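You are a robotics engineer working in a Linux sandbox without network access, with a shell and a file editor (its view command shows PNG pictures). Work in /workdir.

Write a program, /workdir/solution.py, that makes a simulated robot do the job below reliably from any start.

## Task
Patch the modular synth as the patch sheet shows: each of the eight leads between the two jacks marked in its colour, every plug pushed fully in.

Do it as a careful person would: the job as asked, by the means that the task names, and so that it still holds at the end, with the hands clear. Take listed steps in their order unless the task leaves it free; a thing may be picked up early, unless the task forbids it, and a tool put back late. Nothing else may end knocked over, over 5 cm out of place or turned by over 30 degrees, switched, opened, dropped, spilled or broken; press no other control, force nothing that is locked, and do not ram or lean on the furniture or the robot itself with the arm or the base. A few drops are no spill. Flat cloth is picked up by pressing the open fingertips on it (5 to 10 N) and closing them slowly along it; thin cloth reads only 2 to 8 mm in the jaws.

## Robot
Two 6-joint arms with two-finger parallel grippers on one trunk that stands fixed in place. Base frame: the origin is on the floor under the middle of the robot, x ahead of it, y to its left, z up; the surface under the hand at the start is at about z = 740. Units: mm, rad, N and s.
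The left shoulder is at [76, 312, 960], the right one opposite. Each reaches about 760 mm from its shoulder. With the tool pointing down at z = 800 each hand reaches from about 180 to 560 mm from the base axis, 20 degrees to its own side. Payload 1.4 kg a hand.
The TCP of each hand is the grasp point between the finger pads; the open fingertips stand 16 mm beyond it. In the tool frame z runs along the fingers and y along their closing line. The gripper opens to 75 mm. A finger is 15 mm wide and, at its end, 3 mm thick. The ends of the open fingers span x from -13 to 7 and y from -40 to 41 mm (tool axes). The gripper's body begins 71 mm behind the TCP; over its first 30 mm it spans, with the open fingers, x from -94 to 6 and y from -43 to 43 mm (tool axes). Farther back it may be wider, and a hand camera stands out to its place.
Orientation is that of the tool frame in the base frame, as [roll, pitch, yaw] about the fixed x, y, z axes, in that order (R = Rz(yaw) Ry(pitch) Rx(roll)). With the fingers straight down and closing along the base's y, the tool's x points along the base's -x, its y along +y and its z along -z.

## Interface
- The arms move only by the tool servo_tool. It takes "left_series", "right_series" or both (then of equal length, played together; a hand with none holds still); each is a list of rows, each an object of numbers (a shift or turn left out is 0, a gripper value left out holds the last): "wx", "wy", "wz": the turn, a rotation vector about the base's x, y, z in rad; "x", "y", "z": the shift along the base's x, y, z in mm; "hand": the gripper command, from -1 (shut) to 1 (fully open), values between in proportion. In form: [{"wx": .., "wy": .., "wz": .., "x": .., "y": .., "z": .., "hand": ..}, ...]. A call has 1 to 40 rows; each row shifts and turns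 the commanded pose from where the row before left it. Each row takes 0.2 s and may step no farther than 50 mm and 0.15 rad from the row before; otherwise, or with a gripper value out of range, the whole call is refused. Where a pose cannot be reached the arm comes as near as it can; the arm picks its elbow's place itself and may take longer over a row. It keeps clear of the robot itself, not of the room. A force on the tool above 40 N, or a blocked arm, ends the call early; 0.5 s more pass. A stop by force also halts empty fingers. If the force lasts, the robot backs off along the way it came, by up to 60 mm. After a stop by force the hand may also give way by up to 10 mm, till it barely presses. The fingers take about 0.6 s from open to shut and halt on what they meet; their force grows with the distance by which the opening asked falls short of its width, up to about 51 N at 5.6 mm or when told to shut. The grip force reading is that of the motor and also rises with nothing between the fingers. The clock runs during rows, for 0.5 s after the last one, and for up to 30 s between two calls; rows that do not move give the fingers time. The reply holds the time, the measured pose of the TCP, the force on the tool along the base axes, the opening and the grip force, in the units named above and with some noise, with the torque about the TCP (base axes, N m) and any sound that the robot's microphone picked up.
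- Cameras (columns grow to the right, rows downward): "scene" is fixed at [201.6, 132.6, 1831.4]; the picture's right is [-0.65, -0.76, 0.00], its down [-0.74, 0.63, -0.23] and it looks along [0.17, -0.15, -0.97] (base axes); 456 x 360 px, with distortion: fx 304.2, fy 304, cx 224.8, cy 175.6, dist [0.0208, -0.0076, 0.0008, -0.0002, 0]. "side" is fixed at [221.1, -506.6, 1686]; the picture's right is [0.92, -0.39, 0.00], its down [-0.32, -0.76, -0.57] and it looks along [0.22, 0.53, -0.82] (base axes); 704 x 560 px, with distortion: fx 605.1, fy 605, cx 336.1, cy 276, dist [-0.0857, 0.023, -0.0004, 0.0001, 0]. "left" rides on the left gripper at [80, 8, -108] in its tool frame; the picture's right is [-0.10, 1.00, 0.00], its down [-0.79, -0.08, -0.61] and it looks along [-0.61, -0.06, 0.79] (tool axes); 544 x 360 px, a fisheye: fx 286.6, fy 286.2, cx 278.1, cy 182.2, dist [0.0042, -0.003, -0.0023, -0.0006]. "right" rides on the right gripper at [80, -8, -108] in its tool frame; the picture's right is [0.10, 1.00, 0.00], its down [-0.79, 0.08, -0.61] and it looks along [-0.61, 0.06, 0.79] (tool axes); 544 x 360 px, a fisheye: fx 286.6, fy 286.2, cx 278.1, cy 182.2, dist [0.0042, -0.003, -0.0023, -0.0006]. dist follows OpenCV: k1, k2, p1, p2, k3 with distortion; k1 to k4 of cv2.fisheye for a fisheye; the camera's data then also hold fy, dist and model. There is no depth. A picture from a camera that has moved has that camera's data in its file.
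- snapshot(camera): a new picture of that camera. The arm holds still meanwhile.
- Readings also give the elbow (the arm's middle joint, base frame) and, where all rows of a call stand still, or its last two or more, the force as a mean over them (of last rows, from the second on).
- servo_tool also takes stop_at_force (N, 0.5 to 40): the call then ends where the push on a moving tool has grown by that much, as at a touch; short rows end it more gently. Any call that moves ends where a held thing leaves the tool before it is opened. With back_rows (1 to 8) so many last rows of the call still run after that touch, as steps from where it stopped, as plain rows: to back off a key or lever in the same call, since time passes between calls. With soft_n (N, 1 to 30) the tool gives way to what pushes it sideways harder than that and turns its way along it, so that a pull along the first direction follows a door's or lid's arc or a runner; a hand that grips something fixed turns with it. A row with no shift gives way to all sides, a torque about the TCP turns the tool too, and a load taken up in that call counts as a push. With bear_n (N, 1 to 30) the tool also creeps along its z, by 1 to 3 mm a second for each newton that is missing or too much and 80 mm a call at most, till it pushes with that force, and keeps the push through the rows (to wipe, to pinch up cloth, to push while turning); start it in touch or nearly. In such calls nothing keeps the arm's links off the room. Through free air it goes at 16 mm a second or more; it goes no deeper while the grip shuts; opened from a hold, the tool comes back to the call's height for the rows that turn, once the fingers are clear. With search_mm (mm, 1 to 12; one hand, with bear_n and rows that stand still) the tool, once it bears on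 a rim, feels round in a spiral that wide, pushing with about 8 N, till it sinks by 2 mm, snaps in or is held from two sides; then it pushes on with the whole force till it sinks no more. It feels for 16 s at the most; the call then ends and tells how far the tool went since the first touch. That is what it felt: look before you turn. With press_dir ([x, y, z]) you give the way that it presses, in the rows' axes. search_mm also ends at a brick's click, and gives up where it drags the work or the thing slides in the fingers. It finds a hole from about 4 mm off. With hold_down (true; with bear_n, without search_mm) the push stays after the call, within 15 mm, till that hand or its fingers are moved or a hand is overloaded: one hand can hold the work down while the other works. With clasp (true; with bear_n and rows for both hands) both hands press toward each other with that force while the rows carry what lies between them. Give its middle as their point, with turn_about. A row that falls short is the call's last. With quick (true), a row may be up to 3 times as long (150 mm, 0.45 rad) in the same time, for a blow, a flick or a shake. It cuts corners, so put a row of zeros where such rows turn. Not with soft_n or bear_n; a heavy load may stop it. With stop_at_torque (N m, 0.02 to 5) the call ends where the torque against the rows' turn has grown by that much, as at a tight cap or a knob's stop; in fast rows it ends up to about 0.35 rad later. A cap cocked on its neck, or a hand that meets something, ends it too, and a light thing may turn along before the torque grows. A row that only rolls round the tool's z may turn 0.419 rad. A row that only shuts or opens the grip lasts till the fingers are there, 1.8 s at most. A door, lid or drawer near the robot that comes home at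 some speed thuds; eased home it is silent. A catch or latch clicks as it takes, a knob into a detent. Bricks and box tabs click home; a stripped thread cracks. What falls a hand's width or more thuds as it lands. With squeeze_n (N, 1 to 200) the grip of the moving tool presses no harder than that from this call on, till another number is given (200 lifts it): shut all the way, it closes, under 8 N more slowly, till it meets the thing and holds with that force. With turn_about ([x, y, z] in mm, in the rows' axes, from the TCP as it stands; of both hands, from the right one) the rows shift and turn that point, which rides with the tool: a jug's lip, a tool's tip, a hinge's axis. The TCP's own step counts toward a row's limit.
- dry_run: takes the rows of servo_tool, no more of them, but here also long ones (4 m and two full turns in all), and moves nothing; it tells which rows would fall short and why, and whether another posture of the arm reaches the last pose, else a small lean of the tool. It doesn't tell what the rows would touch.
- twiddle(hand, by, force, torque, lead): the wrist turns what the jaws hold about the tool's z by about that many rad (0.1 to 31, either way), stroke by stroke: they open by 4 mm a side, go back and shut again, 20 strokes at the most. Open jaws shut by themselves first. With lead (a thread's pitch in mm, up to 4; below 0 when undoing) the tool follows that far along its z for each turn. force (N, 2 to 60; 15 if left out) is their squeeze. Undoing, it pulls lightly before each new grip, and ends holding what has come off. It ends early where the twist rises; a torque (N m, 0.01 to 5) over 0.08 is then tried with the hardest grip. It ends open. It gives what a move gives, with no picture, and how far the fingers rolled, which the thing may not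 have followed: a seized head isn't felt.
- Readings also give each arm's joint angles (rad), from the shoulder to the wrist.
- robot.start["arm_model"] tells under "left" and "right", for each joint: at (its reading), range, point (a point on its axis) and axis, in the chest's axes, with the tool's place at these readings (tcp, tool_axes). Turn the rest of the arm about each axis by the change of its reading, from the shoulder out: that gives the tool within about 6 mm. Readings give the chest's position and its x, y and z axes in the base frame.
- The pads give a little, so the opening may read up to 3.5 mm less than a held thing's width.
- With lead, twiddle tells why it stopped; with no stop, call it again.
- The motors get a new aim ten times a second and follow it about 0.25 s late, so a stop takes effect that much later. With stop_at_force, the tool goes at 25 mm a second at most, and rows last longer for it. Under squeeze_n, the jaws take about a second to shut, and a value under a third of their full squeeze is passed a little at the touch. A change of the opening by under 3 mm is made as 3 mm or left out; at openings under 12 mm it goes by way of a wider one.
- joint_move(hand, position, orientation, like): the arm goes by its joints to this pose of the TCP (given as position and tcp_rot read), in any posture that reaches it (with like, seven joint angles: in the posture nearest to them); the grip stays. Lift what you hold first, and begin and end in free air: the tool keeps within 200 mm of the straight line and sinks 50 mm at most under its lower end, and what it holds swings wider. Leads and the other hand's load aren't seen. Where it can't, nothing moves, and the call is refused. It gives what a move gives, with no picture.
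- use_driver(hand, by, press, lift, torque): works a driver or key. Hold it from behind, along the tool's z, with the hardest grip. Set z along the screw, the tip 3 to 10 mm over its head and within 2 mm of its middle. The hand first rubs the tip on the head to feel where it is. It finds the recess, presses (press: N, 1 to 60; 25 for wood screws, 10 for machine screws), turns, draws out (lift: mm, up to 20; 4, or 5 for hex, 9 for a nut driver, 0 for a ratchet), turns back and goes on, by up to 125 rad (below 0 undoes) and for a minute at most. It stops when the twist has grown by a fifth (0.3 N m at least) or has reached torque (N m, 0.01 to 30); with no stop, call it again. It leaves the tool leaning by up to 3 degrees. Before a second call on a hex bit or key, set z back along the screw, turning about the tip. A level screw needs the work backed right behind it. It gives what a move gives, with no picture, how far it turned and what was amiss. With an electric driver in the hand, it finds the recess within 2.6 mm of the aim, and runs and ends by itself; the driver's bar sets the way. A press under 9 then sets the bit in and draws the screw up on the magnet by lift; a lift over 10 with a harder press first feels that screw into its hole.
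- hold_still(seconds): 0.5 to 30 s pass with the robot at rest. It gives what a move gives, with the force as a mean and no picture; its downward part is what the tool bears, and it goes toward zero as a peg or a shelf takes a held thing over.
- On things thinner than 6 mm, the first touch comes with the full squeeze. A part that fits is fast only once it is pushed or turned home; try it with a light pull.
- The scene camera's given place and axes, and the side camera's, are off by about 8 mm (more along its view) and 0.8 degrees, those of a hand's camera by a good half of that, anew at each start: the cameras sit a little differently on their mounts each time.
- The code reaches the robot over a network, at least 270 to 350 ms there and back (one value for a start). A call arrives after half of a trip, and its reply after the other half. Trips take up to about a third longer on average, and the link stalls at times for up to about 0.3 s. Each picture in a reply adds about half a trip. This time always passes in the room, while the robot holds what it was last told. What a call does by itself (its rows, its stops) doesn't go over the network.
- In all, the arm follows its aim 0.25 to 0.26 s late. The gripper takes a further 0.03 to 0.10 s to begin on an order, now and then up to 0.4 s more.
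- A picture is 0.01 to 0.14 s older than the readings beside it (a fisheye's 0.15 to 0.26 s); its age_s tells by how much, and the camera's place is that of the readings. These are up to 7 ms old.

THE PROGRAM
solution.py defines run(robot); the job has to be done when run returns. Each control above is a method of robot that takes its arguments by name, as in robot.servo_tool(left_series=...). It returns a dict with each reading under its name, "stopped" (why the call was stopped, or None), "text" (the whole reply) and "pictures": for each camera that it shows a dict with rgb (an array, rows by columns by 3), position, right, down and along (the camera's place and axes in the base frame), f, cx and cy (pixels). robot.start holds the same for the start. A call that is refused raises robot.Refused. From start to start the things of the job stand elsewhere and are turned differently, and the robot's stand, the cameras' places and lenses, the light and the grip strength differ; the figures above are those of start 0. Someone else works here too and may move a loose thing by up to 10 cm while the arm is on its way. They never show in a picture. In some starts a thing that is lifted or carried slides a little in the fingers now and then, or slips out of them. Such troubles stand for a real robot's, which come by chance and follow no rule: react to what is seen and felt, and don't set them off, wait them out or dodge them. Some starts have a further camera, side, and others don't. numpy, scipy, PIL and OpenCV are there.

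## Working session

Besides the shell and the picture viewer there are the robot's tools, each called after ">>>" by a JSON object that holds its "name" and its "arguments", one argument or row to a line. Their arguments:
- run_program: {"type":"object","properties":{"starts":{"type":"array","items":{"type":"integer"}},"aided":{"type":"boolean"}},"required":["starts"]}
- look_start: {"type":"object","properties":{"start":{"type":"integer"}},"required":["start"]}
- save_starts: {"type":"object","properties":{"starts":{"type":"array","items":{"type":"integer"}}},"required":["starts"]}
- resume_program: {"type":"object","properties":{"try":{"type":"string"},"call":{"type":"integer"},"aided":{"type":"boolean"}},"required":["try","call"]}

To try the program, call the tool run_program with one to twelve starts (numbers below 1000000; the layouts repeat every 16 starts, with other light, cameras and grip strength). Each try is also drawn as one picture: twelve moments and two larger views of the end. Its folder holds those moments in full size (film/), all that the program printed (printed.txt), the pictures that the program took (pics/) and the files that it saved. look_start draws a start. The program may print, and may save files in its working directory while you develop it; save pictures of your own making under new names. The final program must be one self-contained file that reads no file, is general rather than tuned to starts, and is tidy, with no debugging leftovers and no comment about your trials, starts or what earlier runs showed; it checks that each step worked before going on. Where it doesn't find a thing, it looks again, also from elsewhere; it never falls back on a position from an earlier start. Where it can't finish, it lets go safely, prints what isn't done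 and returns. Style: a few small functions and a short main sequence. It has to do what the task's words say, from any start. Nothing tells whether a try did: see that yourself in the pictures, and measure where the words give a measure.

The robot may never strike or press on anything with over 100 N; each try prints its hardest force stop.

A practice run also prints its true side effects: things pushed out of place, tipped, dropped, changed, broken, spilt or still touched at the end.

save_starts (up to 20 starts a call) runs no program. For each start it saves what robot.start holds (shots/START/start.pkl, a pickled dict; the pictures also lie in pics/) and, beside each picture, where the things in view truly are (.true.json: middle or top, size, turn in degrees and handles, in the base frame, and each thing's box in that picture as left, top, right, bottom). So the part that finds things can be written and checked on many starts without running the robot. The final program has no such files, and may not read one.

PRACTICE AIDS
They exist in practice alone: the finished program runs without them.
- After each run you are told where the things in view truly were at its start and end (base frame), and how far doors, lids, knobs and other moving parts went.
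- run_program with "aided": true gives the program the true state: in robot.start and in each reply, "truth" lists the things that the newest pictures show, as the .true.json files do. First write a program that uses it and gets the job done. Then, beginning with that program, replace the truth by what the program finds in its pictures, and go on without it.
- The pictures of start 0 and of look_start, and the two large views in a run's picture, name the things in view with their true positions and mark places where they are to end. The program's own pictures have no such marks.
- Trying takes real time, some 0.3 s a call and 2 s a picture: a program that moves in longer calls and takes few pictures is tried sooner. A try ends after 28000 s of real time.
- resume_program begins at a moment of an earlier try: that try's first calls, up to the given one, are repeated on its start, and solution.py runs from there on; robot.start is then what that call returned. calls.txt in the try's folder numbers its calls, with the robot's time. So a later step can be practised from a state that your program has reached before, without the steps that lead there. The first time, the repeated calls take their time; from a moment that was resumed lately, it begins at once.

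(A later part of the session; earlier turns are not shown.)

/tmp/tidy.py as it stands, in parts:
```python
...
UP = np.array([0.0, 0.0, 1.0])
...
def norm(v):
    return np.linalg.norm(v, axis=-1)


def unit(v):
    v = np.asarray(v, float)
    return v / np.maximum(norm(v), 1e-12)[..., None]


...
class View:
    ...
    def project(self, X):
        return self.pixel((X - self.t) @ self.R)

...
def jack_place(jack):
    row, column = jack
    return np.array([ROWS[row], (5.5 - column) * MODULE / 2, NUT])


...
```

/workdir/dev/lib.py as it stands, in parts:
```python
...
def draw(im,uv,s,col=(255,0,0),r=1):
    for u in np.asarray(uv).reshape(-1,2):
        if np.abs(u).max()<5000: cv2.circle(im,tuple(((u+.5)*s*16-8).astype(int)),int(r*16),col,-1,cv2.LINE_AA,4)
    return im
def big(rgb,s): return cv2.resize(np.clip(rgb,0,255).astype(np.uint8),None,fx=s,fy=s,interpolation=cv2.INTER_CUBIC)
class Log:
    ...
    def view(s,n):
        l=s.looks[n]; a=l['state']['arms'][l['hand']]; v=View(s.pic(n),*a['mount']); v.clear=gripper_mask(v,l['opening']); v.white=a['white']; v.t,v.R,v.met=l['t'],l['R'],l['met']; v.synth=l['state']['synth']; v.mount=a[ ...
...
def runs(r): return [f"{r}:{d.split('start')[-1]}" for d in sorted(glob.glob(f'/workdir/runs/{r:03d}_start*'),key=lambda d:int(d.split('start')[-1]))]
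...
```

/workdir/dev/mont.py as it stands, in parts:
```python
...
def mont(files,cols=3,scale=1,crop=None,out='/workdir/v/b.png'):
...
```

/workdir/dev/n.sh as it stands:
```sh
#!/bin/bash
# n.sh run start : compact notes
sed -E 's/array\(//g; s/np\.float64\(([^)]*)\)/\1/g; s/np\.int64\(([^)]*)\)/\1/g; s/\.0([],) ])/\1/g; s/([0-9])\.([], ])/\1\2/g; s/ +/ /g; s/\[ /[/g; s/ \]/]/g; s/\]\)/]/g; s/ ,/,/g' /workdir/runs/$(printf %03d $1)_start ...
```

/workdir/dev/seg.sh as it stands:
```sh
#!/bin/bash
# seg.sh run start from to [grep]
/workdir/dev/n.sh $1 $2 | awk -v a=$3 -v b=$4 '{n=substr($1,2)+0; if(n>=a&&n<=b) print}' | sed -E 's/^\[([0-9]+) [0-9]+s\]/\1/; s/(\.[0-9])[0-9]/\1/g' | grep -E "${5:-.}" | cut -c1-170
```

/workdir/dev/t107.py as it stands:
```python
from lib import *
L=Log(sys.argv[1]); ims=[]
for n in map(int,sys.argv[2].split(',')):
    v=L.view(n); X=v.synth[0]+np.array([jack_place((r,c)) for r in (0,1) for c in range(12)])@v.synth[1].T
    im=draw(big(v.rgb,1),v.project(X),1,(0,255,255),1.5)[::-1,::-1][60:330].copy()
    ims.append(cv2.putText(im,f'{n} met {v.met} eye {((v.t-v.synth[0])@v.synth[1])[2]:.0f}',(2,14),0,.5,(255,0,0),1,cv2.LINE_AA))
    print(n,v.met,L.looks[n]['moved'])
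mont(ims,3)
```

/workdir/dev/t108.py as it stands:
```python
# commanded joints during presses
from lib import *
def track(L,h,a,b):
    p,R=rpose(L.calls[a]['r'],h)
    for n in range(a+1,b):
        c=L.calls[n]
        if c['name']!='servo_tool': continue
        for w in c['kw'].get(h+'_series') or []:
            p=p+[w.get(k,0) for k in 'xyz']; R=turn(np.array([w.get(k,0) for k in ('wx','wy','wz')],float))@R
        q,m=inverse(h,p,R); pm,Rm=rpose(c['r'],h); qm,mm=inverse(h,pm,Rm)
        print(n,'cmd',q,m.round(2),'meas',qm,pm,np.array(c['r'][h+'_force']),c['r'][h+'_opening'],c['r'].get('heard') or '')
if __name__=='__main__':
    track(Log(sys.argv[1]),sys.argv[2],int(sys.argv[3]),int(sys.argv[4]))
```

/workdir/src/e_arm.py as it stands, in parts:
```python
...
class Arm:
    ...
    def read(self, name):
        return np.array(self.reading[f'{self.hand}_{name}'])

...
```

```bash
cd /workdir/dev; python - <<'E'
from lib import *
for r,ns in (('33:50',(1286,1288,1290,1292,1294,1296)),('33:43',(1341,1343,1345,1347))):
  L=Log(r); t=0
  for n in ns:
    c=L.calls[n]; q=c['r']; print(n,round(q['time']-L.calls[n-2]['r']['time'],1),q['left_joint angles'],q['left_moment'],np.array([[w.get(k,0) for k in 'x y z wx wy wz'.split()] for w in c['kw']['left_series']]).sum(0))
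  print(L.calls[ns[2]]['r']['text'][-200:])
E
python t108.py 33:40 right 1452 1474;  python t108.py 33:50 left 630 644; dev=1; ./seg.sh 33 50 625 645 | cut -c1-110
```

```text
1286 2.1 [0.812, 1.161, 0.0, 0.895, 0.377, 1.84, 0.251] [-0.15, -0.36, 0.03] [-10.78   8.85  -3.16   0.02   0.13  -0.06]
1288 2.3 [0.82, 1.258, 0.0, 0.672, 0.576, 1.881, 0.312] [-0.38, -0.43, -0.03] [-4.19  3.78  3.62  0.08  0.03  0.07]
1290 2.6 [0.801, 1.148, 0.0, 0.885, 0.358, 1.827, 0.269] [0.08, -0.04, 0.03] [ -9.15   9.17 -10.38  -0.03   0.04  -0.07]
1292 2.2 [0.824, 1.189, 0.0, 0.789, 0.454, 1.894, 0.284] [-0.18, -0.14, -0.05] [-14.    12.7   -1.01   0.13   0.01   0.03]
1294 2.3 [0.801, 1.21, 0.0, 0.712, 0.557, 1.794, 0.283] [-0.18, -0.24, 0.05] [-12.39   8.48   0.47  -0.01   0.13  -0.03]
1296 2.5 [0.789, 1.454, 0.0, 0.291, 0.6, 1.873, 0.269] [0.35, 0.22, -0.01] [ 114.75 -100.7    80.1    -0.47   -0.49    0.08]
 [94.9, -321.2, 1222.9]
left joints allow a turn about the tool's z of: [2.269, -1.745]
chest position: [-0.2, 0.2, 960.1]
chest axes: [[1.0, 0.0, 0.0003], [0.0, 1.0, -0.0001], [-0.0003, 0.0001, 1.0]]
1341 2.2 [0.826, 1.285, 0.0, 0.548, 0.785, 1.881, 0.518] [-0.16, -0.39, -0.06] [-5.76  6.09  0.22  0.06  0.06  0.09]
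1343 2.2 [0.829, 0.986, 0.0, 1.197, 0.29, 1.843, 0.449] [0.07, -0.38, -0.01] [-30.87  32.54 -12.94  -0.02  -0.01  -0.09]
1345 2.6 [0.862, 1.025, 0.0, 1.11, 0.328, 1.96, 0.457] [-0.07, 0.1, -0.03] [ 3.8  -6.24 -0.17  0.06 -0.06  0.05]
1347 2.4 [0.834, 1.026, 0.0, 1.056, 0.435, 1.84, 0.461] [-0.09, -0.22, -0.05] [-22.88  19.51  -1.38   0.05   0.18  -0.05]
[97.0, -324.0, 1222.8]
left joints allow a turn about the tool's z of: [2.618, -1.571]
chest position: [-0.2, -0.1, 959.8]
chest axes: [[1.0, 0.0, 0.0002], [0.0, 1.0, -0.0001], [-0.0002, 0.0001, 1.0]]
1453 cmd [ 0.56  0.57  2.2  -0.61  1.64 -0.02] 0.86 meas [ 0.57  0.57  2.2  -0.59  1.63 -0.02] [470.9 -49.5 806. ] [-6.1 -1.7  2.2] 8.3 
1455 cmd [ 0.55  0.56  2.14 -0.5   1.59  0.  ] 0.92 meas [ 0.55  0.56  2.14 -0.47  1.59  0.  ] [472.6 -49.9 807.7] [-6.4 -1.5  1.2] 8.3 
1457 cmd [ 0.54  0.56  2.14 -0.52  1.57 -0.  ] 0.91 meas [ 0.55  0.55  2.14 -0.46  1.57  0.  ] [472.6 -49.8 808. ] [-1.9  0.2 -0.2] 8.3 
1459 cmd [ 0.54  0.55  2.14 -0.54  1.57 -0.01] 0.91 meas [ 0.55  0.55  2.14 -0.47  1.57  0.  ] [472.8 -49.2 808.6] [-1.4  0.1 -4.2] 8.3 
1461 cmd [ 0.55  0.55  2.13 -0.53  1.57 -0.01] 0.93 meas [ 0.55  0.55  2.13 -0.46  1.57  0.  ] [473.1 -48.8 808.9] [-5.3 -2.6 -3.5] 8.3 
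1462 cmd [ 0.57  0.56  2.19 -0.58  1.67  0.05] 0.86 meas [ 0.58  0.55  2.19 -0.57  1.67  0.04] [471.  -50.3 809.4] [0.7 0.  0.9] 8.3 
1464 cmd [ 0.57  0.56  2.2  -0.5   1.66  0.05] 0.85 meas [ 0.57  0.55  2.2  -0.57  1.66  0.04] [470.2 -52.6 808.4] [1.3 2.5 2.3] 8.3 
1466 cmd [ 0.57  0.56  2.21 -0.43  1.66  0.05] 0.84 meas [ 0.57  0.55  2.2  -0.56  1.67  0.05] [467.8 -52.5 806.7] [4.6 3.7 4. ] 8.3 
1468 cmd [ 0.57  0.56  2.22 -0.35  1.66  0.05] 0.84 meas [ 0.57  0.54  2.21 -0.55  1.66  0.05] [463.  -54.5 805. ] [4.2 2.9 9.7] 8.3 
1470 cmd [ 0.57  0.54  2.21 -0.63  1.67  0.03] 0.84 meas [ 0.58  0.54  2.21 -0.62  1.67  0.04] [473.7 -49.2 817.9] [ 0.5  0.2 -0.6] 8.3 
1471 cmd [ 0.58  0.55  2.21 -0.7   1.68  0.02] 0.84 meas [ 0.58  0.54  2.21 -0.69  1.68  0.02] [483.8 -44.9 829.9] [-1.8 -1.7  0.7] 8.3 
1472 cmd [ 0.57  0.55  2.2  -0.77  1.68  0.01] 0.77 meas [ 0.57  0.55  2.2  -0.75  1.68  0.01] [494.8 -40.9 840.9] [-1.3 -1.6  2. ] 8.3 
1473 cmd [ 0.57  0.53  2.2  -0.74  1.68  0.01] 0.8 meas [ 0.57  0.53  2.2  -0.73  1.69  0.01] [495.  -40.7 848.2] [-0.9  0.  -2.8] 8.3 
630 hover [-3.8 3.2 -7.3]
632 hover [-5.3 3.9 -6.9]
634 hover [-4.8 3.9 -6.9]
636 hover [-5.6 4.0 -6.7]
639 push True [5.6 -1.2 14.1] cmd [0 0 -4.5] felt [1.6 -2.5 -1.2] 0 []
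645 hover [3.9 2.1 11.1]Traceback (most recent call last):
  File "/workdir/dev/t108.py", line 13, in <module>
    track(Log(sys.argv[1]),sys.argv[2],int(sys.argv[3]),int(sys.argv[4]))
    ~~~~~^^^^^^^^^^^^^^^^^^^^^^^^^^^^^^^^^^^^^^^^^^^^^^^^^^^^^^^^^^^^^^^^
  File "/workdir/dev/t108.py", line 4, in track
    p,R=rpose(L.calls[a]['r'],h)
        ~~~~~^^^^^^^^^^^^^^^^^^^
  File "/workdir/dev/lib.py", line 8, in rpose
    def rpose(st,h): return np.array(st[h+'_position']),Rotation.from_euler('xyz',st[h+'_tcp_rot']).as_matrix()
                                     ~~^^^^^^^^^^^^^^^
KeyError: 'left_position'
```

```bash
cd /workdir; f(){ echo "== $1"; dev/seg.sh 33 $1 $2 $3 "take|SETBACK|STOP|heard|opening|side|push|foot|upright|DONE|after|found|hover|plan" | sed 's/ \[\]$//; s/cmd.*felt//; s/push True/p/; s/push False/F/' | cut -c1-70 | tr '\n' ';'; echo; }; f 50 594 705; f 40 1430 1480; cd dev;  python t107.py 33:50 620,622,624,630,636,639; python - <<'E'
from lib import *
for r in ('33:43','33:50','33:45','33:57'):
    L=Log(r); t=open(L.dir+'/notes.txt').read(); print(r,[l.split('] ',1)[1][12:] for l in t.splitlines() if 'check synth' in l])
E
sed -n '/^def check_synth/,/^def read/p' ../src/f_survey.py | head -50
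```

```text
== 50
594 opening 8.6 tip [14.9 0 25.8] slant 57.8 cost 7.9 way [0.0 0.0 -1];598 plan (1, 8) left az -34.7 lean 51.8 cost 2.2 eye 30.1;611 side 3.8 0.5 1 -6.1 12 0.6;611 plan (1, 8) left az -34.7 lean 57.8 cost 11.5 eye 18.2;613 hover [-0.9 -0.9 5.0];615 hover [0.4 0.2 2.5];618 p [0.2 0.0 -2.3]  [0 -0.4 4.6] 0;620 p [-0.3 0.5 -3.6]  [-1.8 1.9 13] 0;622 F [-1.1 3.1 -6.2]  [1.9 -2.3 12.4] 0;624 p [-8.9 2.2 -11.1]  [11 -8.4 8.8] 1;630 hover [-3.8 3.2 -7.3];632 hover [-5.3 3.9 -6.9];634 hover [-4.8 3.9 -6.9];636 hover [-5.6 4.0 -6.7];639 p [5.6 -1.2 14.1]  [1.6 -2.5 -1.2] 0;645 hover [3.9 2.1 11.1];647 hover [-0.4 2.4 1.4];649 hover [-1.2 0.9 0.1];651 hover [-1.1 0.9 0.1];654 p [-2.0 1.6 0.1]  [-6.5 4.9 9.8] 0;659 plan (1, 8) left az -34.7 lean 57.8 cost 11.5 eye 18.2;672 side -0.3 0.6 1 3.2 -4.5 0.4;672 plan (1, 8) left az -34.7 lean 55.3 cost 5.9 eye 25.0;674 hover [0.4 -0.4 5.6];676 hover [0.4 0.3 2.8];679 p [-0.8 -0.0 -3.0]  [0.3 -0.6 2] 0;681 p [-1.0 1.7 -6.5]  [3.5 -2.4 3.7] 0;685 upright 32.0;695 p [0.2 -0.4 -6.6]  [-4.4 2.6 4.8] 0;697 p [0.2 -0.4 -8.8]  [2.4 -1.9 10.4] 0;698 heard snap;699 after [-1.7 1.6 -16.3] [1.3 0.6 16.6];703 foot (1, 8) 122 1.0;705 DONE blue (1, 8) True;
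== 40
1431 hover [-0.9 0.4 1.6];1433 hover [-0.3 0.9 1.5];1435 hover [-0.4 0.9 1.4];1438 p [-0.3 -0.3 -0.7]  [3 1.7 1.1] 0;1440 p [-0.2 -0.3 -0.7]  [1.6 1.1 7.1] 0;1442 p [0.4 -0.6 -2.9]  [8 3.9 5.3] 0;1444 p [-0.4 -0.6 -4.5]  [5.5 3.4 10.1] 0;1446 F [-2.1 -1.6 -5.3]  [11.1 5.9 7] 0;1448 p [-5.7 0.8 -8.5]  [10.6 7 5.1] 1;1454 hover [-3.3 -3.0 -3.0];1456 hover [-2.9 -3.0 -3.0];1458 hover [-2.9 -3.0 -3.0];1460 hover [-2.9 -3.0 -3.0];1463 p [0.3 -3.6 0.4]  [0.7 0 0.9] 0;1465 p [-1.4 -3.8 0.4]  [1.3 2.5 2.3] 0;1467 p [-1.9 -3.8 0.4]  [4.6 3.7 4] 0;1469 p [-4.5 -5.5 0.6]  [4.2 2.9 9.7] 0;1475 hover [-1.2 -0.2 6.2];1477 hover [-1.7 -1.2 0.2];1479 hover [0.2 -0.0 1.0];
620 108 [ 0.32 -0.97  2.5 ]
622 0 [-0.  0.  0.]
624 73 [-2.1  -0.91  1.58]
630 104 [ 1.32  1.37 -8.23]
636 113 [-0.78  0.47 -0.72]
639 113 [ 1.98 -1.34  3.14]
33:43 ['196 [ 33.64 -40.3    1.37]', '192 [-0.7  -0.09  1.48]']
33:50 ['188 [ 20.89 -10.5    2.87]']
33:45 ['219 [-1.01 -1.84  2.53]', '225 [-0.53  0.29  1.58]', '223 [-0.06  1.79  1.34]', '221 [0.09 0.33 1.77]']
33:57 []
def check_synth(bench):
    """Notices if the synth has been moved."""
    arm = bench.arms['left' if bench.synth[0][1] > 0 else 'right']
    travel(bench, arm, viewpoint(bench, arm, around(bench.synth[0], 60, 160), np.array([-170, 0, 200])), opening=SLIT)
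    view = arm.picture()
    frame = locate_panel(view, np.arange(410, 700, 7.0), PANEL)
    say('check synth', view.met, frame and frame[0] - bench.synth[0])
    if frame and (norm(frame[0] - bench.synth[0]) > 9 or norm(rotvec(frame[1] @ bench.synth[1].T)) > 0.04):
        bench.synth = levelled(frame)


def read_patch(bench):
```

View /workdir/v/b.png

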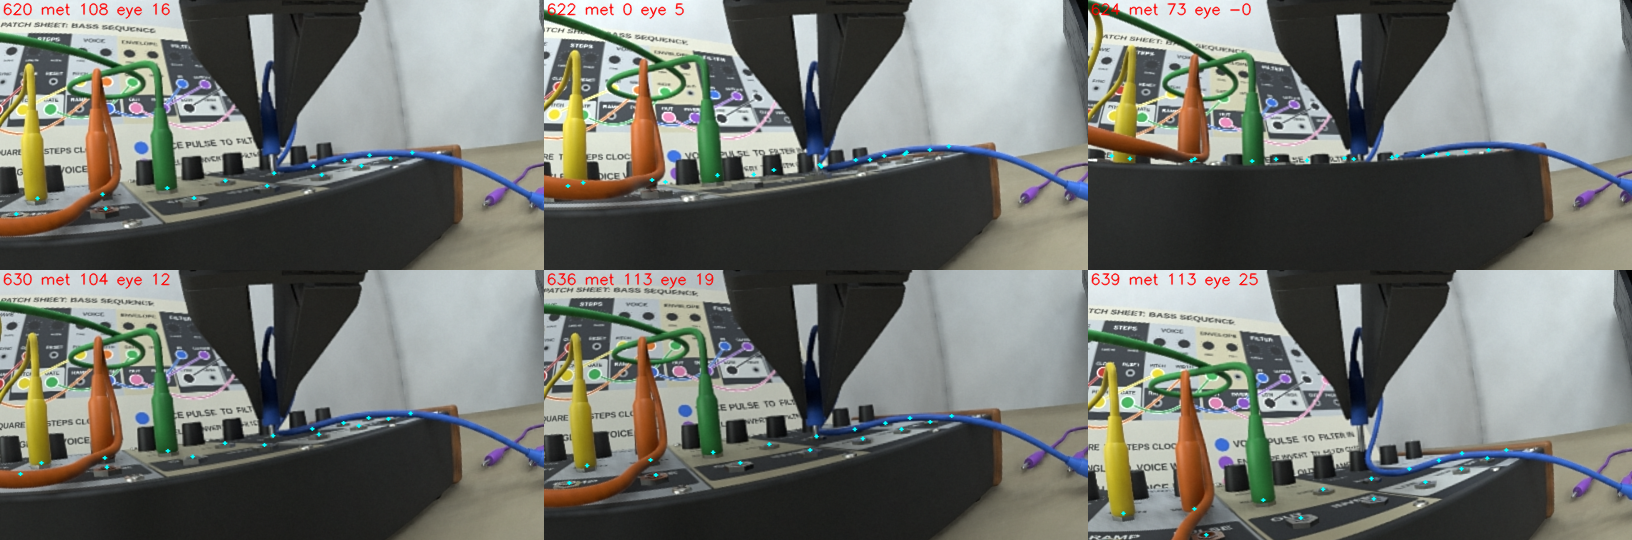

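```bash
cd /workdir; f(){ echo -n "== $1 "; dev/seg.sh 33 $1 $2 $3 "SETBACK|STOP|heard|push|foot|upright|DONE|after" | sed -E 's/ \[\]$//; s/cmd.*felt//; s/push True/p/; s/push False/F/; s/^[0-9]+ ([pF]) \[[^ ]+ [^ ]+ ([^ ]+)\]  \[[^ ]+ [^ ]+ ([^ ]+)\].*/\1\2@\3/' | cut -c1-50 | tr '\n' ';'; echo; }; f 43 415 470; f 44 540 595; f 45 1235 1290; f 48 735 790; f 50 810 870; f 57 905 965; f 62 610 682; f 45 80 146; f 44 290 352; f 47 1130 1211
cd dev; cat > t110.py <<'E'
# tracked lead at each snap, and the greatest lead of each press
from lib import *
S=[];M=[]
for r in runs(33)+runs(30):
    L=Log(r); ns=sorted(L.calls)
    for n in ns:
        c=L.calls[n]
        if c['name']!='servo_tool' or n+2 not in L.calls or n-2 not in L.calls: continue
        h=[k for k in c['kw'] if k.endswith('series')][0][:-7]
        ls=[len(L.calls[k]['kw'].get(h+'_series',[])) if L.calls[k]['name']=='servo_tool' else 0 for k in (n,n+1,n+2)]
        if ls!=[5,2,1] or 'hand' in L.calls[n+2]['kw'][h+'_series'][0]: continue
        s=np.array([[w.get(a,0) for a in 'x y z wx wy wz'.split()] for w in c['kw'][h+'_series']]).sum(0)
        snap=any('snap' in str(L.calls[k]['r'].get('heard')) for k in (n-1,n-2))
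        M.append((norm(s[:3]),norm(s[3:]),snap,r,n))
for m in sorted(M)[-22:]: print(f'{m[0]:.0f} {m[1]:.2f}',*m[2:],end='; ')
print(np.percentile([m[:2] for m in M if m[2]],[50,90,99,100],axis=0))
E
python t110.py
```

```text
== 43 p-7.3@5.8;p-7.8@11.8;p-8.4@14.4;432 heard snap;433 after [-2.5 -3.6 -16.8] [1.9 1 20.7];437 foot (1, 5) 147 0.1359981697986582;p-7.7@4;p-7.7@7.6;p-7.7@13.4;p-7.7@15.1;p-7.8@17.1;p-7.8@22.9;p-8.2@23.4;p-8.6@25.2;p-9.2@30.5;464 DONE orange (1, 5) False;
== 44 p-7.7@7.8;p-8.0@10.6;p-9.0@12;p-9.8@18.2;p-10.2@21.3;p-10.3@23.8;558 heard snap;559 after [-4.3 -0.2 -17.4] [5.1 2 26.1];563 foot (1, 6) 198 0.501856975523978;p-8@3.2;p-8.0@8.7;p-8.0@10;p-8.1@14.9;p-8.0@18.8;p-8.2@19.8;p-8.4@24.5;p-8.5@24.9;p-8.7@24;p-9.0@28.7;p-9.8@30.2;594 DONE green (1, 6) False;
== 45 p-8.0@10.2;1239 upright 26.0;p-9.5@5.4;p-9.9@13.1;p-10.1@16.5;1252 heard snap;1253 after [-5.0 -2.4 -18.9] [-0.1 -0.1 19.3];1257 foot (0, 7) 177 0.531806421776254;p-9.6@1;p-9.6@5.7;p-9.6@11.7;p-9.5@16.5;p-9.8@17;p-9.9@22;p-10.2@22.8;p-10.2@23.8;p-10.4@28.7;p-11.0@33;1288 DONE purple (0, 7) False;
== 48 p-6.8@5.3;739 upright 20.0;p-6.2@4.1;p-7.5@11.4;p-9.5@15.1;750 heard snap;751 after [-3.3 -3.3 -15.0] [-0.5 1.5 24.1];755 foot (0, 5) 139 0.0;p-7.9@2.8;p-7.9@7.6;p-8.2@14.3;p-8.4@16.6;p-9.0@20;p-9.2@25.4;p-9.4@24.1;p-11.4@24.7;p-11.7@30.8;p-12.0@30.7;788 DONE blue (0, 5) False;
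== 50 p-2.5@2.1;p-5.0@4;p-7.6@7.2;818 upright 20.0;p-9.3@8.1;p-10.3@9.6;829 heard snap;830 after [-1.3 -0.6 -16.7] [2.3 0.8 19.9];834 foot (1, 9) 175 0.0;p-6.2@3.3;p-6.2@10.8;p-6.2@15.1;p-6.4@18.7;p-6.7@22.5;p-7.1@25.1;p-7.6@24.7;p-8.2@28.9;p-10.9@30.3;p-11.6@32.3;p-12.0@33.7;p-12.2@33.2;867 DONE purple (1, 9) False;
== 57 p-7.2@2;p-7.3@10.1;p-7.4@13.8;p-7.4@14.8;p-11.6@16.3;925 heard snap;926 after [-3.2 -3.3 -18.4] [-1.2 -1.4 25.7];930 foot (0, 5) 147 0.0;p-8.9@5.4;p-8.9@12.8;p-9.0@14.5;p-9.1@18.3;p-9.1@22.2;p-9.5@24.9;p-10.0@24.4;p-10.3@29.3;p-11.9@34.6;964 DONE blue (0, 5) False;
== 62 p-1.1@4.3;p-5.5@4.4;p-9.6@10.4;620 upright 32.0;p-11.0@1.9;p-11.0@5.8;p-11.2@7.9;p-11.7@10.8;p-11.7@8.4;p-14.2@11.8;644 heard snap;645 after [-3.5 3.0 -20.6] [3 -1.3 18.2];649 foot (1, 6) 153 0.0;p-7.9@7.1;p-8.1@13.9;p-8.1@17.2;p-8.1@22.6;p-7.8@23.8;p-8.2@23.3;p-8.6@28.6;p-8.7@35.5;681 DONE green (1, 6) False;
== 45 80 upright 20.0;p-7.6@5.1;p-8.5@9.1;p-9.1@13.6;p-12.3@14.5;p-13.9@21.6;p-14.0@26.4;p-14.2@25.4;p-14.2@27.2;p-14.4@26.5;p-14.6@25.4;p-14.6@26.3;p-7.9@6.5;p-8.3@7.7;p-7.9@13;p-8.2@17.5;p-8.1@21.9;p-8.5@25.4;p-8.8@24.2;p-9.1@25.1;p-9.4@31.6;143 foot (1, 2) 206 1.0;145 DONE red (1, 2) False;
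== 44 p-7.9@6.8;p-9.1@5.5;p-9.6@13.2;p-10.3@16.1;p-12.6@18.5;p-13.9@22.2;p-14.1@25.8;p-14.3@28.5;p-14.4@28.1;p-14.5@25.4;p-14.5@29.3;p-8.0@-0.3;p-7.9@8;p-8.1@10.9;p-8.0@16;p-7.9@18.8;p-8.1@21.8;p-8.4@24.6;p-8.6@24.7;p-8.8@26.3;p-9.0@32.6;349 foot (0, 2) 136 0.983183909937279;351 DONE yellow (0, 2) False;
== 47 p-7.0@16.8;1135 upright 20.0;p-6.6@4.8;p-7.3@10.1;p-7.8@12;p-9.0@15.6;p-10.4@19;p-11.2@24;p-11.6@24.4;p-13.3@27.8;p-13.5@28.3;p-13.7@28.2;p-13.9@27.9;p-13.8@25.8;p-13.8@29.6;p-9.1@7.9;p-9.1@11;p-9.3@14.1;p-8.9@18.2;p-9.3@22.2;p-9.8@25.5;p-9.8@25.5;p-10.1@26.5;p-10.4@29.3;p-11.2@33.9;1208 foot (0, 8) 157 1.0;1210 DONE black (0, 8) False;
91 0.35 False 30:38 1632; 93 0.35 True 30:46 750; 94 0.35 True 33:48 415; 94 0.35 True 33:48 1184; 94 0.33 True 30:36 229; 96 0.36 True 30:51 253; 98 0.35 True 33:45 778; 98 0.37 False 33:62 677; 100 0.37 False 33:45 1284; 100 0.38 True 30:46 548; 101 0.39 False 30:46 1335; 105 0.40 True 30:55 1476; 106 0.40 True 33:62 646; 107 0.42 False 33:62 1273; 111 0.43 False 33:62 1309; 113 0.43 True 33:45 1596; 115 0.44 True 33:44 1479; 119 0.46 False 30:46 1371; 119 0.46 True 30:30 636; 125 0.46 True 30:36 374; 147 0.57 False 33:43 1349; 172 0.68 False 33:50 1296; [[ 43.32   0.16]
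 [ 70.34   0.27]
 [111.95   0.43]
 [125.45   0.46]]
```

```bash
cd /workdir/dev; cat > t111.py <<'E'
from lib import *
ims=[];S=30
for a in sys.argv[1:]:
    r,row,col,*ns=a.split(','); L=Log(r); j=(int(row),int(col))
    for n in map(int,ns):
        n=max(k for k in L.looks if k<=n); v=L.view(n); hole=v.synth[0]+v.synth[1]@jack_place(j); c=v.project(hole+4*UP).round().astype(int)
        im=draw(big(v.rgb,3),v.project(hole+1.2*UP+4.5*unit((v.t-hole)*[1,1,0])),3,(0,255,255),1.5); im=np.pad(im,((600,600),(600,600),(0,0)))[600+3*(c[1]-S):600+3*(c[1]+S),600+3*(c[0]-S):600+3*(c[0]+S)][::-1,::-1].copy()
        ims.append(cv2.putText(im,f'{r[3:]} {n} {v.met}',(2,12),0,.45,(255,255,0)))
mont(ims,8)
E
python t111.py 33:43,1,5,437,460 33:44,1,6,563,590 33:45,0,7,1257,1284 33:48,0,5,755,784 33:50,1,9,834,863 33:57,0,5,930,960 33:62,1,6,649,677 33:62,0,6,1312,1578,1607 33:43,1,11,1318,1342,1348 33:50,1,11,1269,1289
```

```text
(no output)
```

View /workdir/v/b.png

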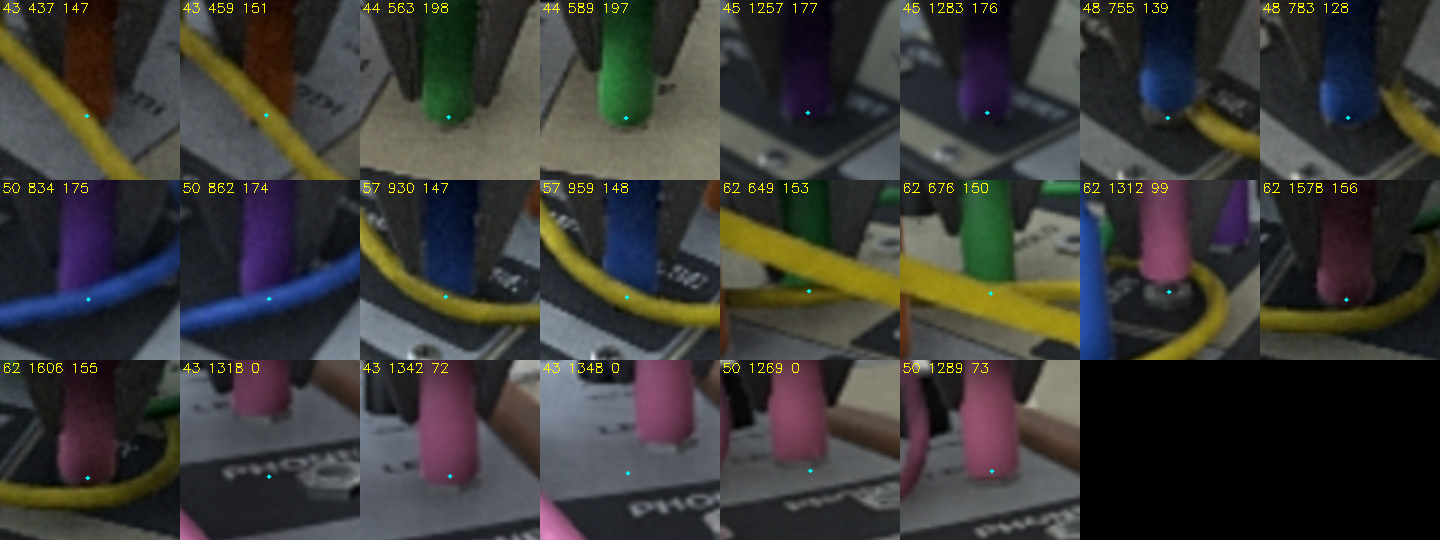

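```bash
cd /workdir/dev; python - <<'E'
import numpy as np
D=np.array([[float(x) for x in l.split()[3:]] for l in open('/tmp/rel.txt')])
for name,a,b in (('2nd',0,2),('3rd',2,4)):
    print(name,np.percentile(D[:,b],[50,90,99]),[ (k,int((D[:,b]>D[:,a]/3+k).sum())) for k in (3,4,5,6)], D[D[:,b]>D[:,a]/3+4][:,[0,2,4]].tolist())
E
cat > t112.py <<'E'
# low views that were taken as met
from lib import *
D=[]
for r in runs(33):
    L=Log(r)
    for n,l in L.looks.items():
        if l['met']:
            s=l['state']['synth']; e=((l['t']-s[0])@s[1])[2]
            if e<22: D.append((e,norm(l['moved'][:2]),l['caller']=='press'))
D=np.array(D,float)
for a,b in ((-99,3),(3,6),(6,9),(9,12),(12,16),(16,22)):
    s=D[(D[:,0]>=a)&(D[:,0]<b)]
    if len(s): print(a,b,len(s),s[:,2].mean().round(2),np.percentile(s[:,1],[50,90,100]))
E
python t112.py
```

```text
2nd [ 7. 13. 17.] [(3, 4), (4, 3), (5, 2), (6, 2)] [[2.0, 5.0, 3.0], [147.0, 60.0, 45.0], [34.0, 34.0, 36.0]]
3rd [1. 2. 4.] [(3, 5), (4, 4), (5, 4), (6, 4)] [[79.0, 18.0, 16.0], [147.0, 60.0, 45.0], [34.0, 34.0, 36.0], [172.0, 46.0, 33.0]]
-99 3 36 1.0 [ 4.1   7.3  10.27]
3 6 8 1.0 [2.27 8.17 8.69]
6 9 13 1.0 [2.33 4.54 6.94]
9 12 33 0.97 [1.96 3.56 4.24]
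12 16 76 0.99 [2.02 3.31 8.11]
16 22 157 0.87 [1.63 2.87 6.12]
```

```bash
cd /workdir; wc -l src/*.py; cat src/e_arm.py
```

```text
  121 src/a_geom.py
  100 src/b_view.py
  177 src/c_panel.py
  175 src/d_plugs.py
  308 src/e_arm.py
  209 src/f_survey.py
  321 src/g_take.py
  276 src/h_plug_in.py
  116 src/y_main.py
 1803 total

# ---------------------------------------------------------------- moving an arm

STIFFNESS = np.array([280, 280, 350, 11.5, 11.5, 11.5]) * 1000.0
SLIT = 6.0  # an opening that hides little from the camera and cannot pinch a cord


class Setback(Exception):
    """A step didn't work and has to be tried anew."""


def tried(step, *args):
    """Runs a step and tells whether it went through."""
    try:
        step(*args)
    except (Setback, ValueError) as setback:
        say('SETBACK', step.__name__, [a for a in args if isinstance(a, str)], setback)
        print(f'Setback: {setback}.')  # FINAL
        return False
    return True


def as_rows(steps):
    return [dict(zip(('x', 'y', 'z', 'wx', 'wy', 'wz'), map(float, step))) for step in steps]


def finger_points(opening):
    """Points on the fingers: ten at each height, five of them on each finger, from the ends up to the heels."""
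    z = np.array([16, 10, 4, -3, -11, -20, -29, -37, -43, -47, -50.0])
    back = np.interp(-z, [-16, 0, 20, 29, 37, 44, 50], [-4.5, -20, -40, -50, -61, -76, -95])
    thick = np.interp(-z, [-16, 0, 20, 40, 50], [3, 6, 12, 21, 25])
    return np.array([(x, s * (opening / 2 + y), zi) for zi, b, t in zip(z, back, thick) for s in (1, -1)
                     for x, y in ((7, 0), (7, t), (b / 2, 0.85 * t), (b, 0), (b, 0.7 * t))])


def hand_points(opening):
    """Points on the fingers, the gripper's body, its motor and the camera."""
    body = grid(np.linspace(8, -95, 7), np.linspace(-45, 45, 5), [-66, -88])
    motor, camera = grid([-16, -55, -95], [-28, 28], [-110, -141]), grid([62, 98], [-26, 26], [-92, -128])
    return np.r_[finger_points(opening), np.c_[body, motor, camera].T]


def carried(p, R, X):
    """Where points given in tool axes are, for each tool pose."""
    return p[..., None, :] + X @ np.swapaxes(R, -1, -2)


class Arm:
    """An arm and its camera. Its poses are the readings, corrected by what the camera last saw of the panel."""

    def __init__(self, robot, hand):
        self.robot, self.hand, self.reading = robot, hand, robot.start
        self.offset, self.usual_offset, self.sights = np.zeros(6), np.zeros(6), []
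        self.mount, self.white = nominal_mount(hand), np.zeros(2)
        self.parked = inverse(hand, np.array([260, 460 * SIDE[hand], 977]), DOWN)[0]
        self.command, self.force = None, np.zeros(3)
        self.snapped = self.popped = False
        self.tip = self.axis = self.width = None

    def read(self, name):
        return np.array(self.reading[f'{self.hand}_{name}'])

    def joints(self):
        R = Rotation.from_euler('xyz', self.read('tcp_rot')).as_matrix()
        return inverse(self.hand, self.read('position'), R)[0] + self.offset

    def pose(self):
        return forward(self.hand, self.joints())[:2]

    def radial(self, point):
        return np.arctan2(point[..., 1] - 300 * SIDE[self.hand], point[..., 0] - 60)

    def slant(self):
        return np.arctan2(self.axis[0], self.axis[2])

    def tip_place(self):
        p, R = self.pose()
        return p + R @ self.tip

    def holds_plug(self):
        return 7 < self.read('opening') < 10

    def outline(self, q):
        """Balls that fill the hand and the forearm: middles and radii."""
        p, R, links = forward(self.hand, q)
        hand = carried(p, R, hand_points(10)[::6])
        forearm = np.linspace(links[..., 1, :], links[..., 2, :], 4, axis=-2)
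        return np.concatenate([hand, forearm, links[..., 3:, :]], -2), np.repeat([12, 50], [hand.shape[-2], 5])

    def steps(self, path):
        p, R, _ = forward(self.hand, path)
        return np.c_[np.diff(p, axis=0), rotvec(R[1:] @ R[:-1].transpose(0, 2, 1))]

    def send(self, rows):
        try:
            self.reading = self.robot.servo_tool(**{self.hand + '_series': rows})
        except self.robot.Refused:
            raise Setback('a move was refused')
        self.snapped |= 'snap' in str(self.reading.get('heard'))
        self.popped |= 'pop' in str(self.reading.get('heard'))
        if self.reading['stopped']:
            self.command = None
            raise Setback('a move was stopped')

    def follow(self, goals, step=35.0, opening=None, still=0):
        """Moves through these joint angles."""
        self.offset = self.offset + (self.usual_offset - self.offset) * min(1, norm(goals[-1] - self.joints()) ** 2)
        path = [self.joints()]
        for goal in goals:
            steps = self.steps(np.linspace(path[-1], goal, 21) - self.offset)
            count = np.ceil(20 * max(norm(steps[:, :3]).max() / step, norm(steps[:, 3:]).max() / 0.13, 0.01))
            path += list(np.linspace(path[-1], goal, int(count) + 1)[1:])
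        self.command, self.force = None, np.zeros(3)
        rows = as_rows(self.steps(np.array(path + [path[-1]] * still) - self.offset))
        if opening is not None:
            rows[0]['hand'] = opening / 37.5 - 1
        for i in range(0, len(rows), 40):
            self.send(rows[i:i + 40])

    def solve(self, p, R):
        q, margin = inverse(self.hand, p, R)
        if margin < 0:
            raise Setback('a pose is out of reach')
        return q

    def move(self, p, R, **options):
        self.follow([self.solve(p, R)], **options)

    def shift(self, by, **options):
        """Moves by this much, or by as large a part of it as is within reach."""
        p, R = self.pose()
        q, margin = inverse(self.hand, p + np.outer([1, 0.75, 0.5, 0.25, 0], by), R)
        self.follow([q[np.argmax(margin > 0)]], **options)

    def grip(self, opening):
        self.width = 0 if opening == 0 else None
        self.send([{'hand': opening / 37.5 - 1}])
        if opening == 0:
            self.width = self.read('opening')

    def nudge(self, shift, push=(0, 0, 0), spin=(0, 0, 0)):
        """Shifts and turns the command at the held tip, and leads the soft joints so that it pushes that much more."""
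        J = jacobian(self.hand, self.joints(), self.tip_place())
        if self.command is None:
            self.command = self.joints() - self.offset
        goal = self.command + np.linalg.solve(J, np.r_[shift, spin]) + J[:3].T @ push / STIFFNESS
        steps = self.steps(np.linspace(self.command, goal, 3))
        self.command, self.force = goal, self.force + push
        self.send(as_rows(steps) + [{'x': 0}])

    def relax(self):
        """Takes back what the nudges have led the joints by."""
        for rows in (5, 2, 1):
            if self.command is not None:
                last, self.command = self.command, self.joints() - self.offset
                self.send(as_rows(self.steps(np.linspace(last, self.command, rows + 1))))
        self.command, self.force = None, np.zeros(3)

    def eye(self, picture, opening):
        """A view in tool axes."""
        view = View(picture, *self.mount)
        view.clear, view.white = gripper_mask(view, opening), self.white
        return view

    def picture(self):
        """A new view, placed by the arm's pose."""
        view = self.eye(self.robot.snapshot(camera=self.hand)['pictures'][self.hand], float(self.read('opening')))
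        p, R = self.pose()
        view.t, view.R, view.joints = p + R @ view.t, R @ view.R, self.joints() - self.offset
        return view

    def tool_of(self, view):
        R = view.R @ self.mount[1].T
        return view.t - R @ self.mount[0], R

    def trust(self, view):
        p, R = self.tool_of(view)
        self.offset = inverse(self.hand, p, R)[0] - view.joints
        if view.met > 120 and self.command is None and all(norm(view.joints - s[0]) > 0.15 for s in self.sights):
            self.sights.append((view.joints, p, R))


# ---------------------------------------------------------------- the bench and the room it leaves

TRUNK_FRONT = 110.0


def box_distance(X, low, high):
    beyond = np.maximum(np.subtract(low, X), X - high)
    return norm(np.maximum(beyond, 0)) + np.minimum(beyond.max(-1), 0)


class Bench:
    """What is known of the synth, the sheet and the leads."""

    def __init__(self, robot):
        self.arms = {hand: Arm(robot, hand) for hand in SIDE}
        self.synth = self.sheet = self.span = self.edge = self.faint = None
        self.patch, self.seen, self.misses = {}, {}, []
        self.plugged, self.seated, self.blocked = set(), set(), set()

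    def place(self, X):
        return self.synth[0] + np.asarray(X) @ self.synth[1].T

    def local(self, X):
        return (X - self.synth[0]) @ self.synth[1]

    def jack(self, jack):
        return self.place(jack_place(jack))

    def open_jacks(self, colour):
        return [jack for jack in self.patch[colour] if jack not in self.plugged]

    def filled_jacks(self, colour):
        return [jack for jack in self.patch[colour] if jack in self.plugged]

    def inset(self, X):
        """How far points lie behind the table's front edge."""
        return X[..., 0] - np.interp(X[..., 1], *self.edge)

    def before_synth(self, y, distance):
        """The point on the table that lies so far before the synth's front wall, at that y of the synth's."""
        return self.place([-65 - distance, y, TABLE - PANEL])

    def off_wall(self, X):
        """The level step from the synth's walls out to a point."""
        Y = self.local(X)
        return self.synth[1][:, :2] @ (Y[:2] - np.clip(Y[:2], [-65, -176], [65, 176]))

    def room(self, X):
        """Distance to the synth with its knobs and plugs, and to the sheet."""
        Y = self.local(X)
        room = np.minimum(box_distance(Y, [-66, -176, -99], [66, 176, 1]),
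                          box_distance(Y, [26, -160, 0], [43, 160, 17]))
        near = room < 90
        for jack in self.plugged:
            foot = jack_place(jack)
            room[near] = np.minimum(room[near], box_distance(Y[near], foot, foot + 28 * UP) - 5)
        if self.sheet:
            Y = (X - self.sheet[0]) @ self.sheet[1]
            room = np.minimum(room, box_distance(Y, [-195, -220, -200], [125, 220, 10]))
        return room

    def clearance(self, arm, p, R, opening, touch=0.0):
        """For tool poses: joint angles, room to the joints' limits, and the hand's distance from everything.

        The fingers may touch the table, and their ends may come nearer to the synth than the rest by touch."""
        q, margin = inverse(arm.hand, p, R)
        points = hand_points(opening)
        X, links = carried(p, R, points), forward(arm.hand, q)[2][..., 1:, :]
        gaps = [self.room(X) + touch * (points[:, 2] > -12), X[..., points[:, 2] < -60, 2] - TABLE,
                X[..., 0] - TRUNK_FRONT, np.minimum(self.room(links), links[..., 2] - TABLE) - 45]
        return q, margin, np.concatenate(gaps, -1).min(-1)

    def look(self, arm, shift=7.0):
        """A view from the arm; where it shows enough of the panel, that corrects the arm's pose."""
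        view = arm.picture()
        if shift and register(view, self.synth, shift, 0.02):
            arm.trust(view)
        return view


def raised(arm, q, height):
    """Joint angles that bring the hand's lowest point up to a height, drawing back where the reach ends."""
    p, R, _ = forward(arm.hand, q)
    rise = max(0, height - carried(p, R, hand_points(20))[:, 2].min())
    back, part = grid(np.arange(0, 150, 10), [1, 0.75, 0.5, 0.25, 0])
    qs, margin = inverse(arm.hand, p + np.outer(part * rise, UP) - np.outer(back, heading(arm.radial(p))), R)
    return qs[np.argmin(back + 2 * rise * (1 - part) + 1e4 * (margin < 0.03))] if margin.max() >= 0.03 else q


def park(arm):
    if norm(arm.joints() - arm.parked) > 0.25:
        arm.follow([raised(arm, arm.joints(), 930), arm.parked])


def travel(bench, arm, goal, **options):
    """Goes up, across and down to the goal, the other arm out of the way."""
    park(bench.arms[OTHER[arm.hand]])
    arm.follow([raised(arm, arm.joints(), 910), raised(arm, goal, 910), goal], **options)


def around(point, x, y, z=0):
    return point + np.stack(grid([-x, 0, x], [-y, 0, y], np.unique([-z, z])), 1)


def viewpoint(bench, arm, targets, offset, beside=None):
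    """Joint angles that put the camera at about that offset from the targets, with them and the panel in sight."""
    eye, middle = arm.eye(arm.robot.start['pictures'][arm.hand], SLIT), targets.mean(0)
    free = np.minimum(cv2.distanceTransform(eye.clear.astype(np.uint8), cv2.DIST_L2, 3) / 30, 1)
    marks = bench.place(np.stack(grid([-55, -28, 20], np.arange(-150, 151, 30), [0]), 1))

    def poses(x):
        R = leaning(arm.radial(middle) + x[..., 3], 0.45 + x[..., 4])
        return middle + offset + norm(offset) * x[..., :3] - R @ arm.mount[0], R

    def score(x):
        p, R = poses(x)
        q, margin, gap = bench.clearance(arm, p, R, 10)
        if beside is not None:
            balls, radii = arm.outline(q)
            gap = np.minimum(gap, (norm(balls[:, :, None] - beside[0]) - radii[:, None] - beside[1]).min((1, 2)))
        seen, panel = (sample(free, eye.project((X - p[:, None]) @ R)) for X in (targets, marks))
        return (6 * seen.mean(1) + 2 * np.minimum((panel > 0.2).mean(1), 0.7) - 8 * norm(x[:, :3]) ** 2
                - 0.2 * x[:, 3] ** 2 - 30 * np.maximum(0.12 - margin, 0)
                - 0.2 * np.maximum(40 - gap, 0) - 0.05 * np.maximum(830 - p[:, 2], 0))

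    return arm.solve(*poses(maximise(score, [0.15, 0.15, 0.15, 0.5, 0.4], 8, 200)[0]))
```

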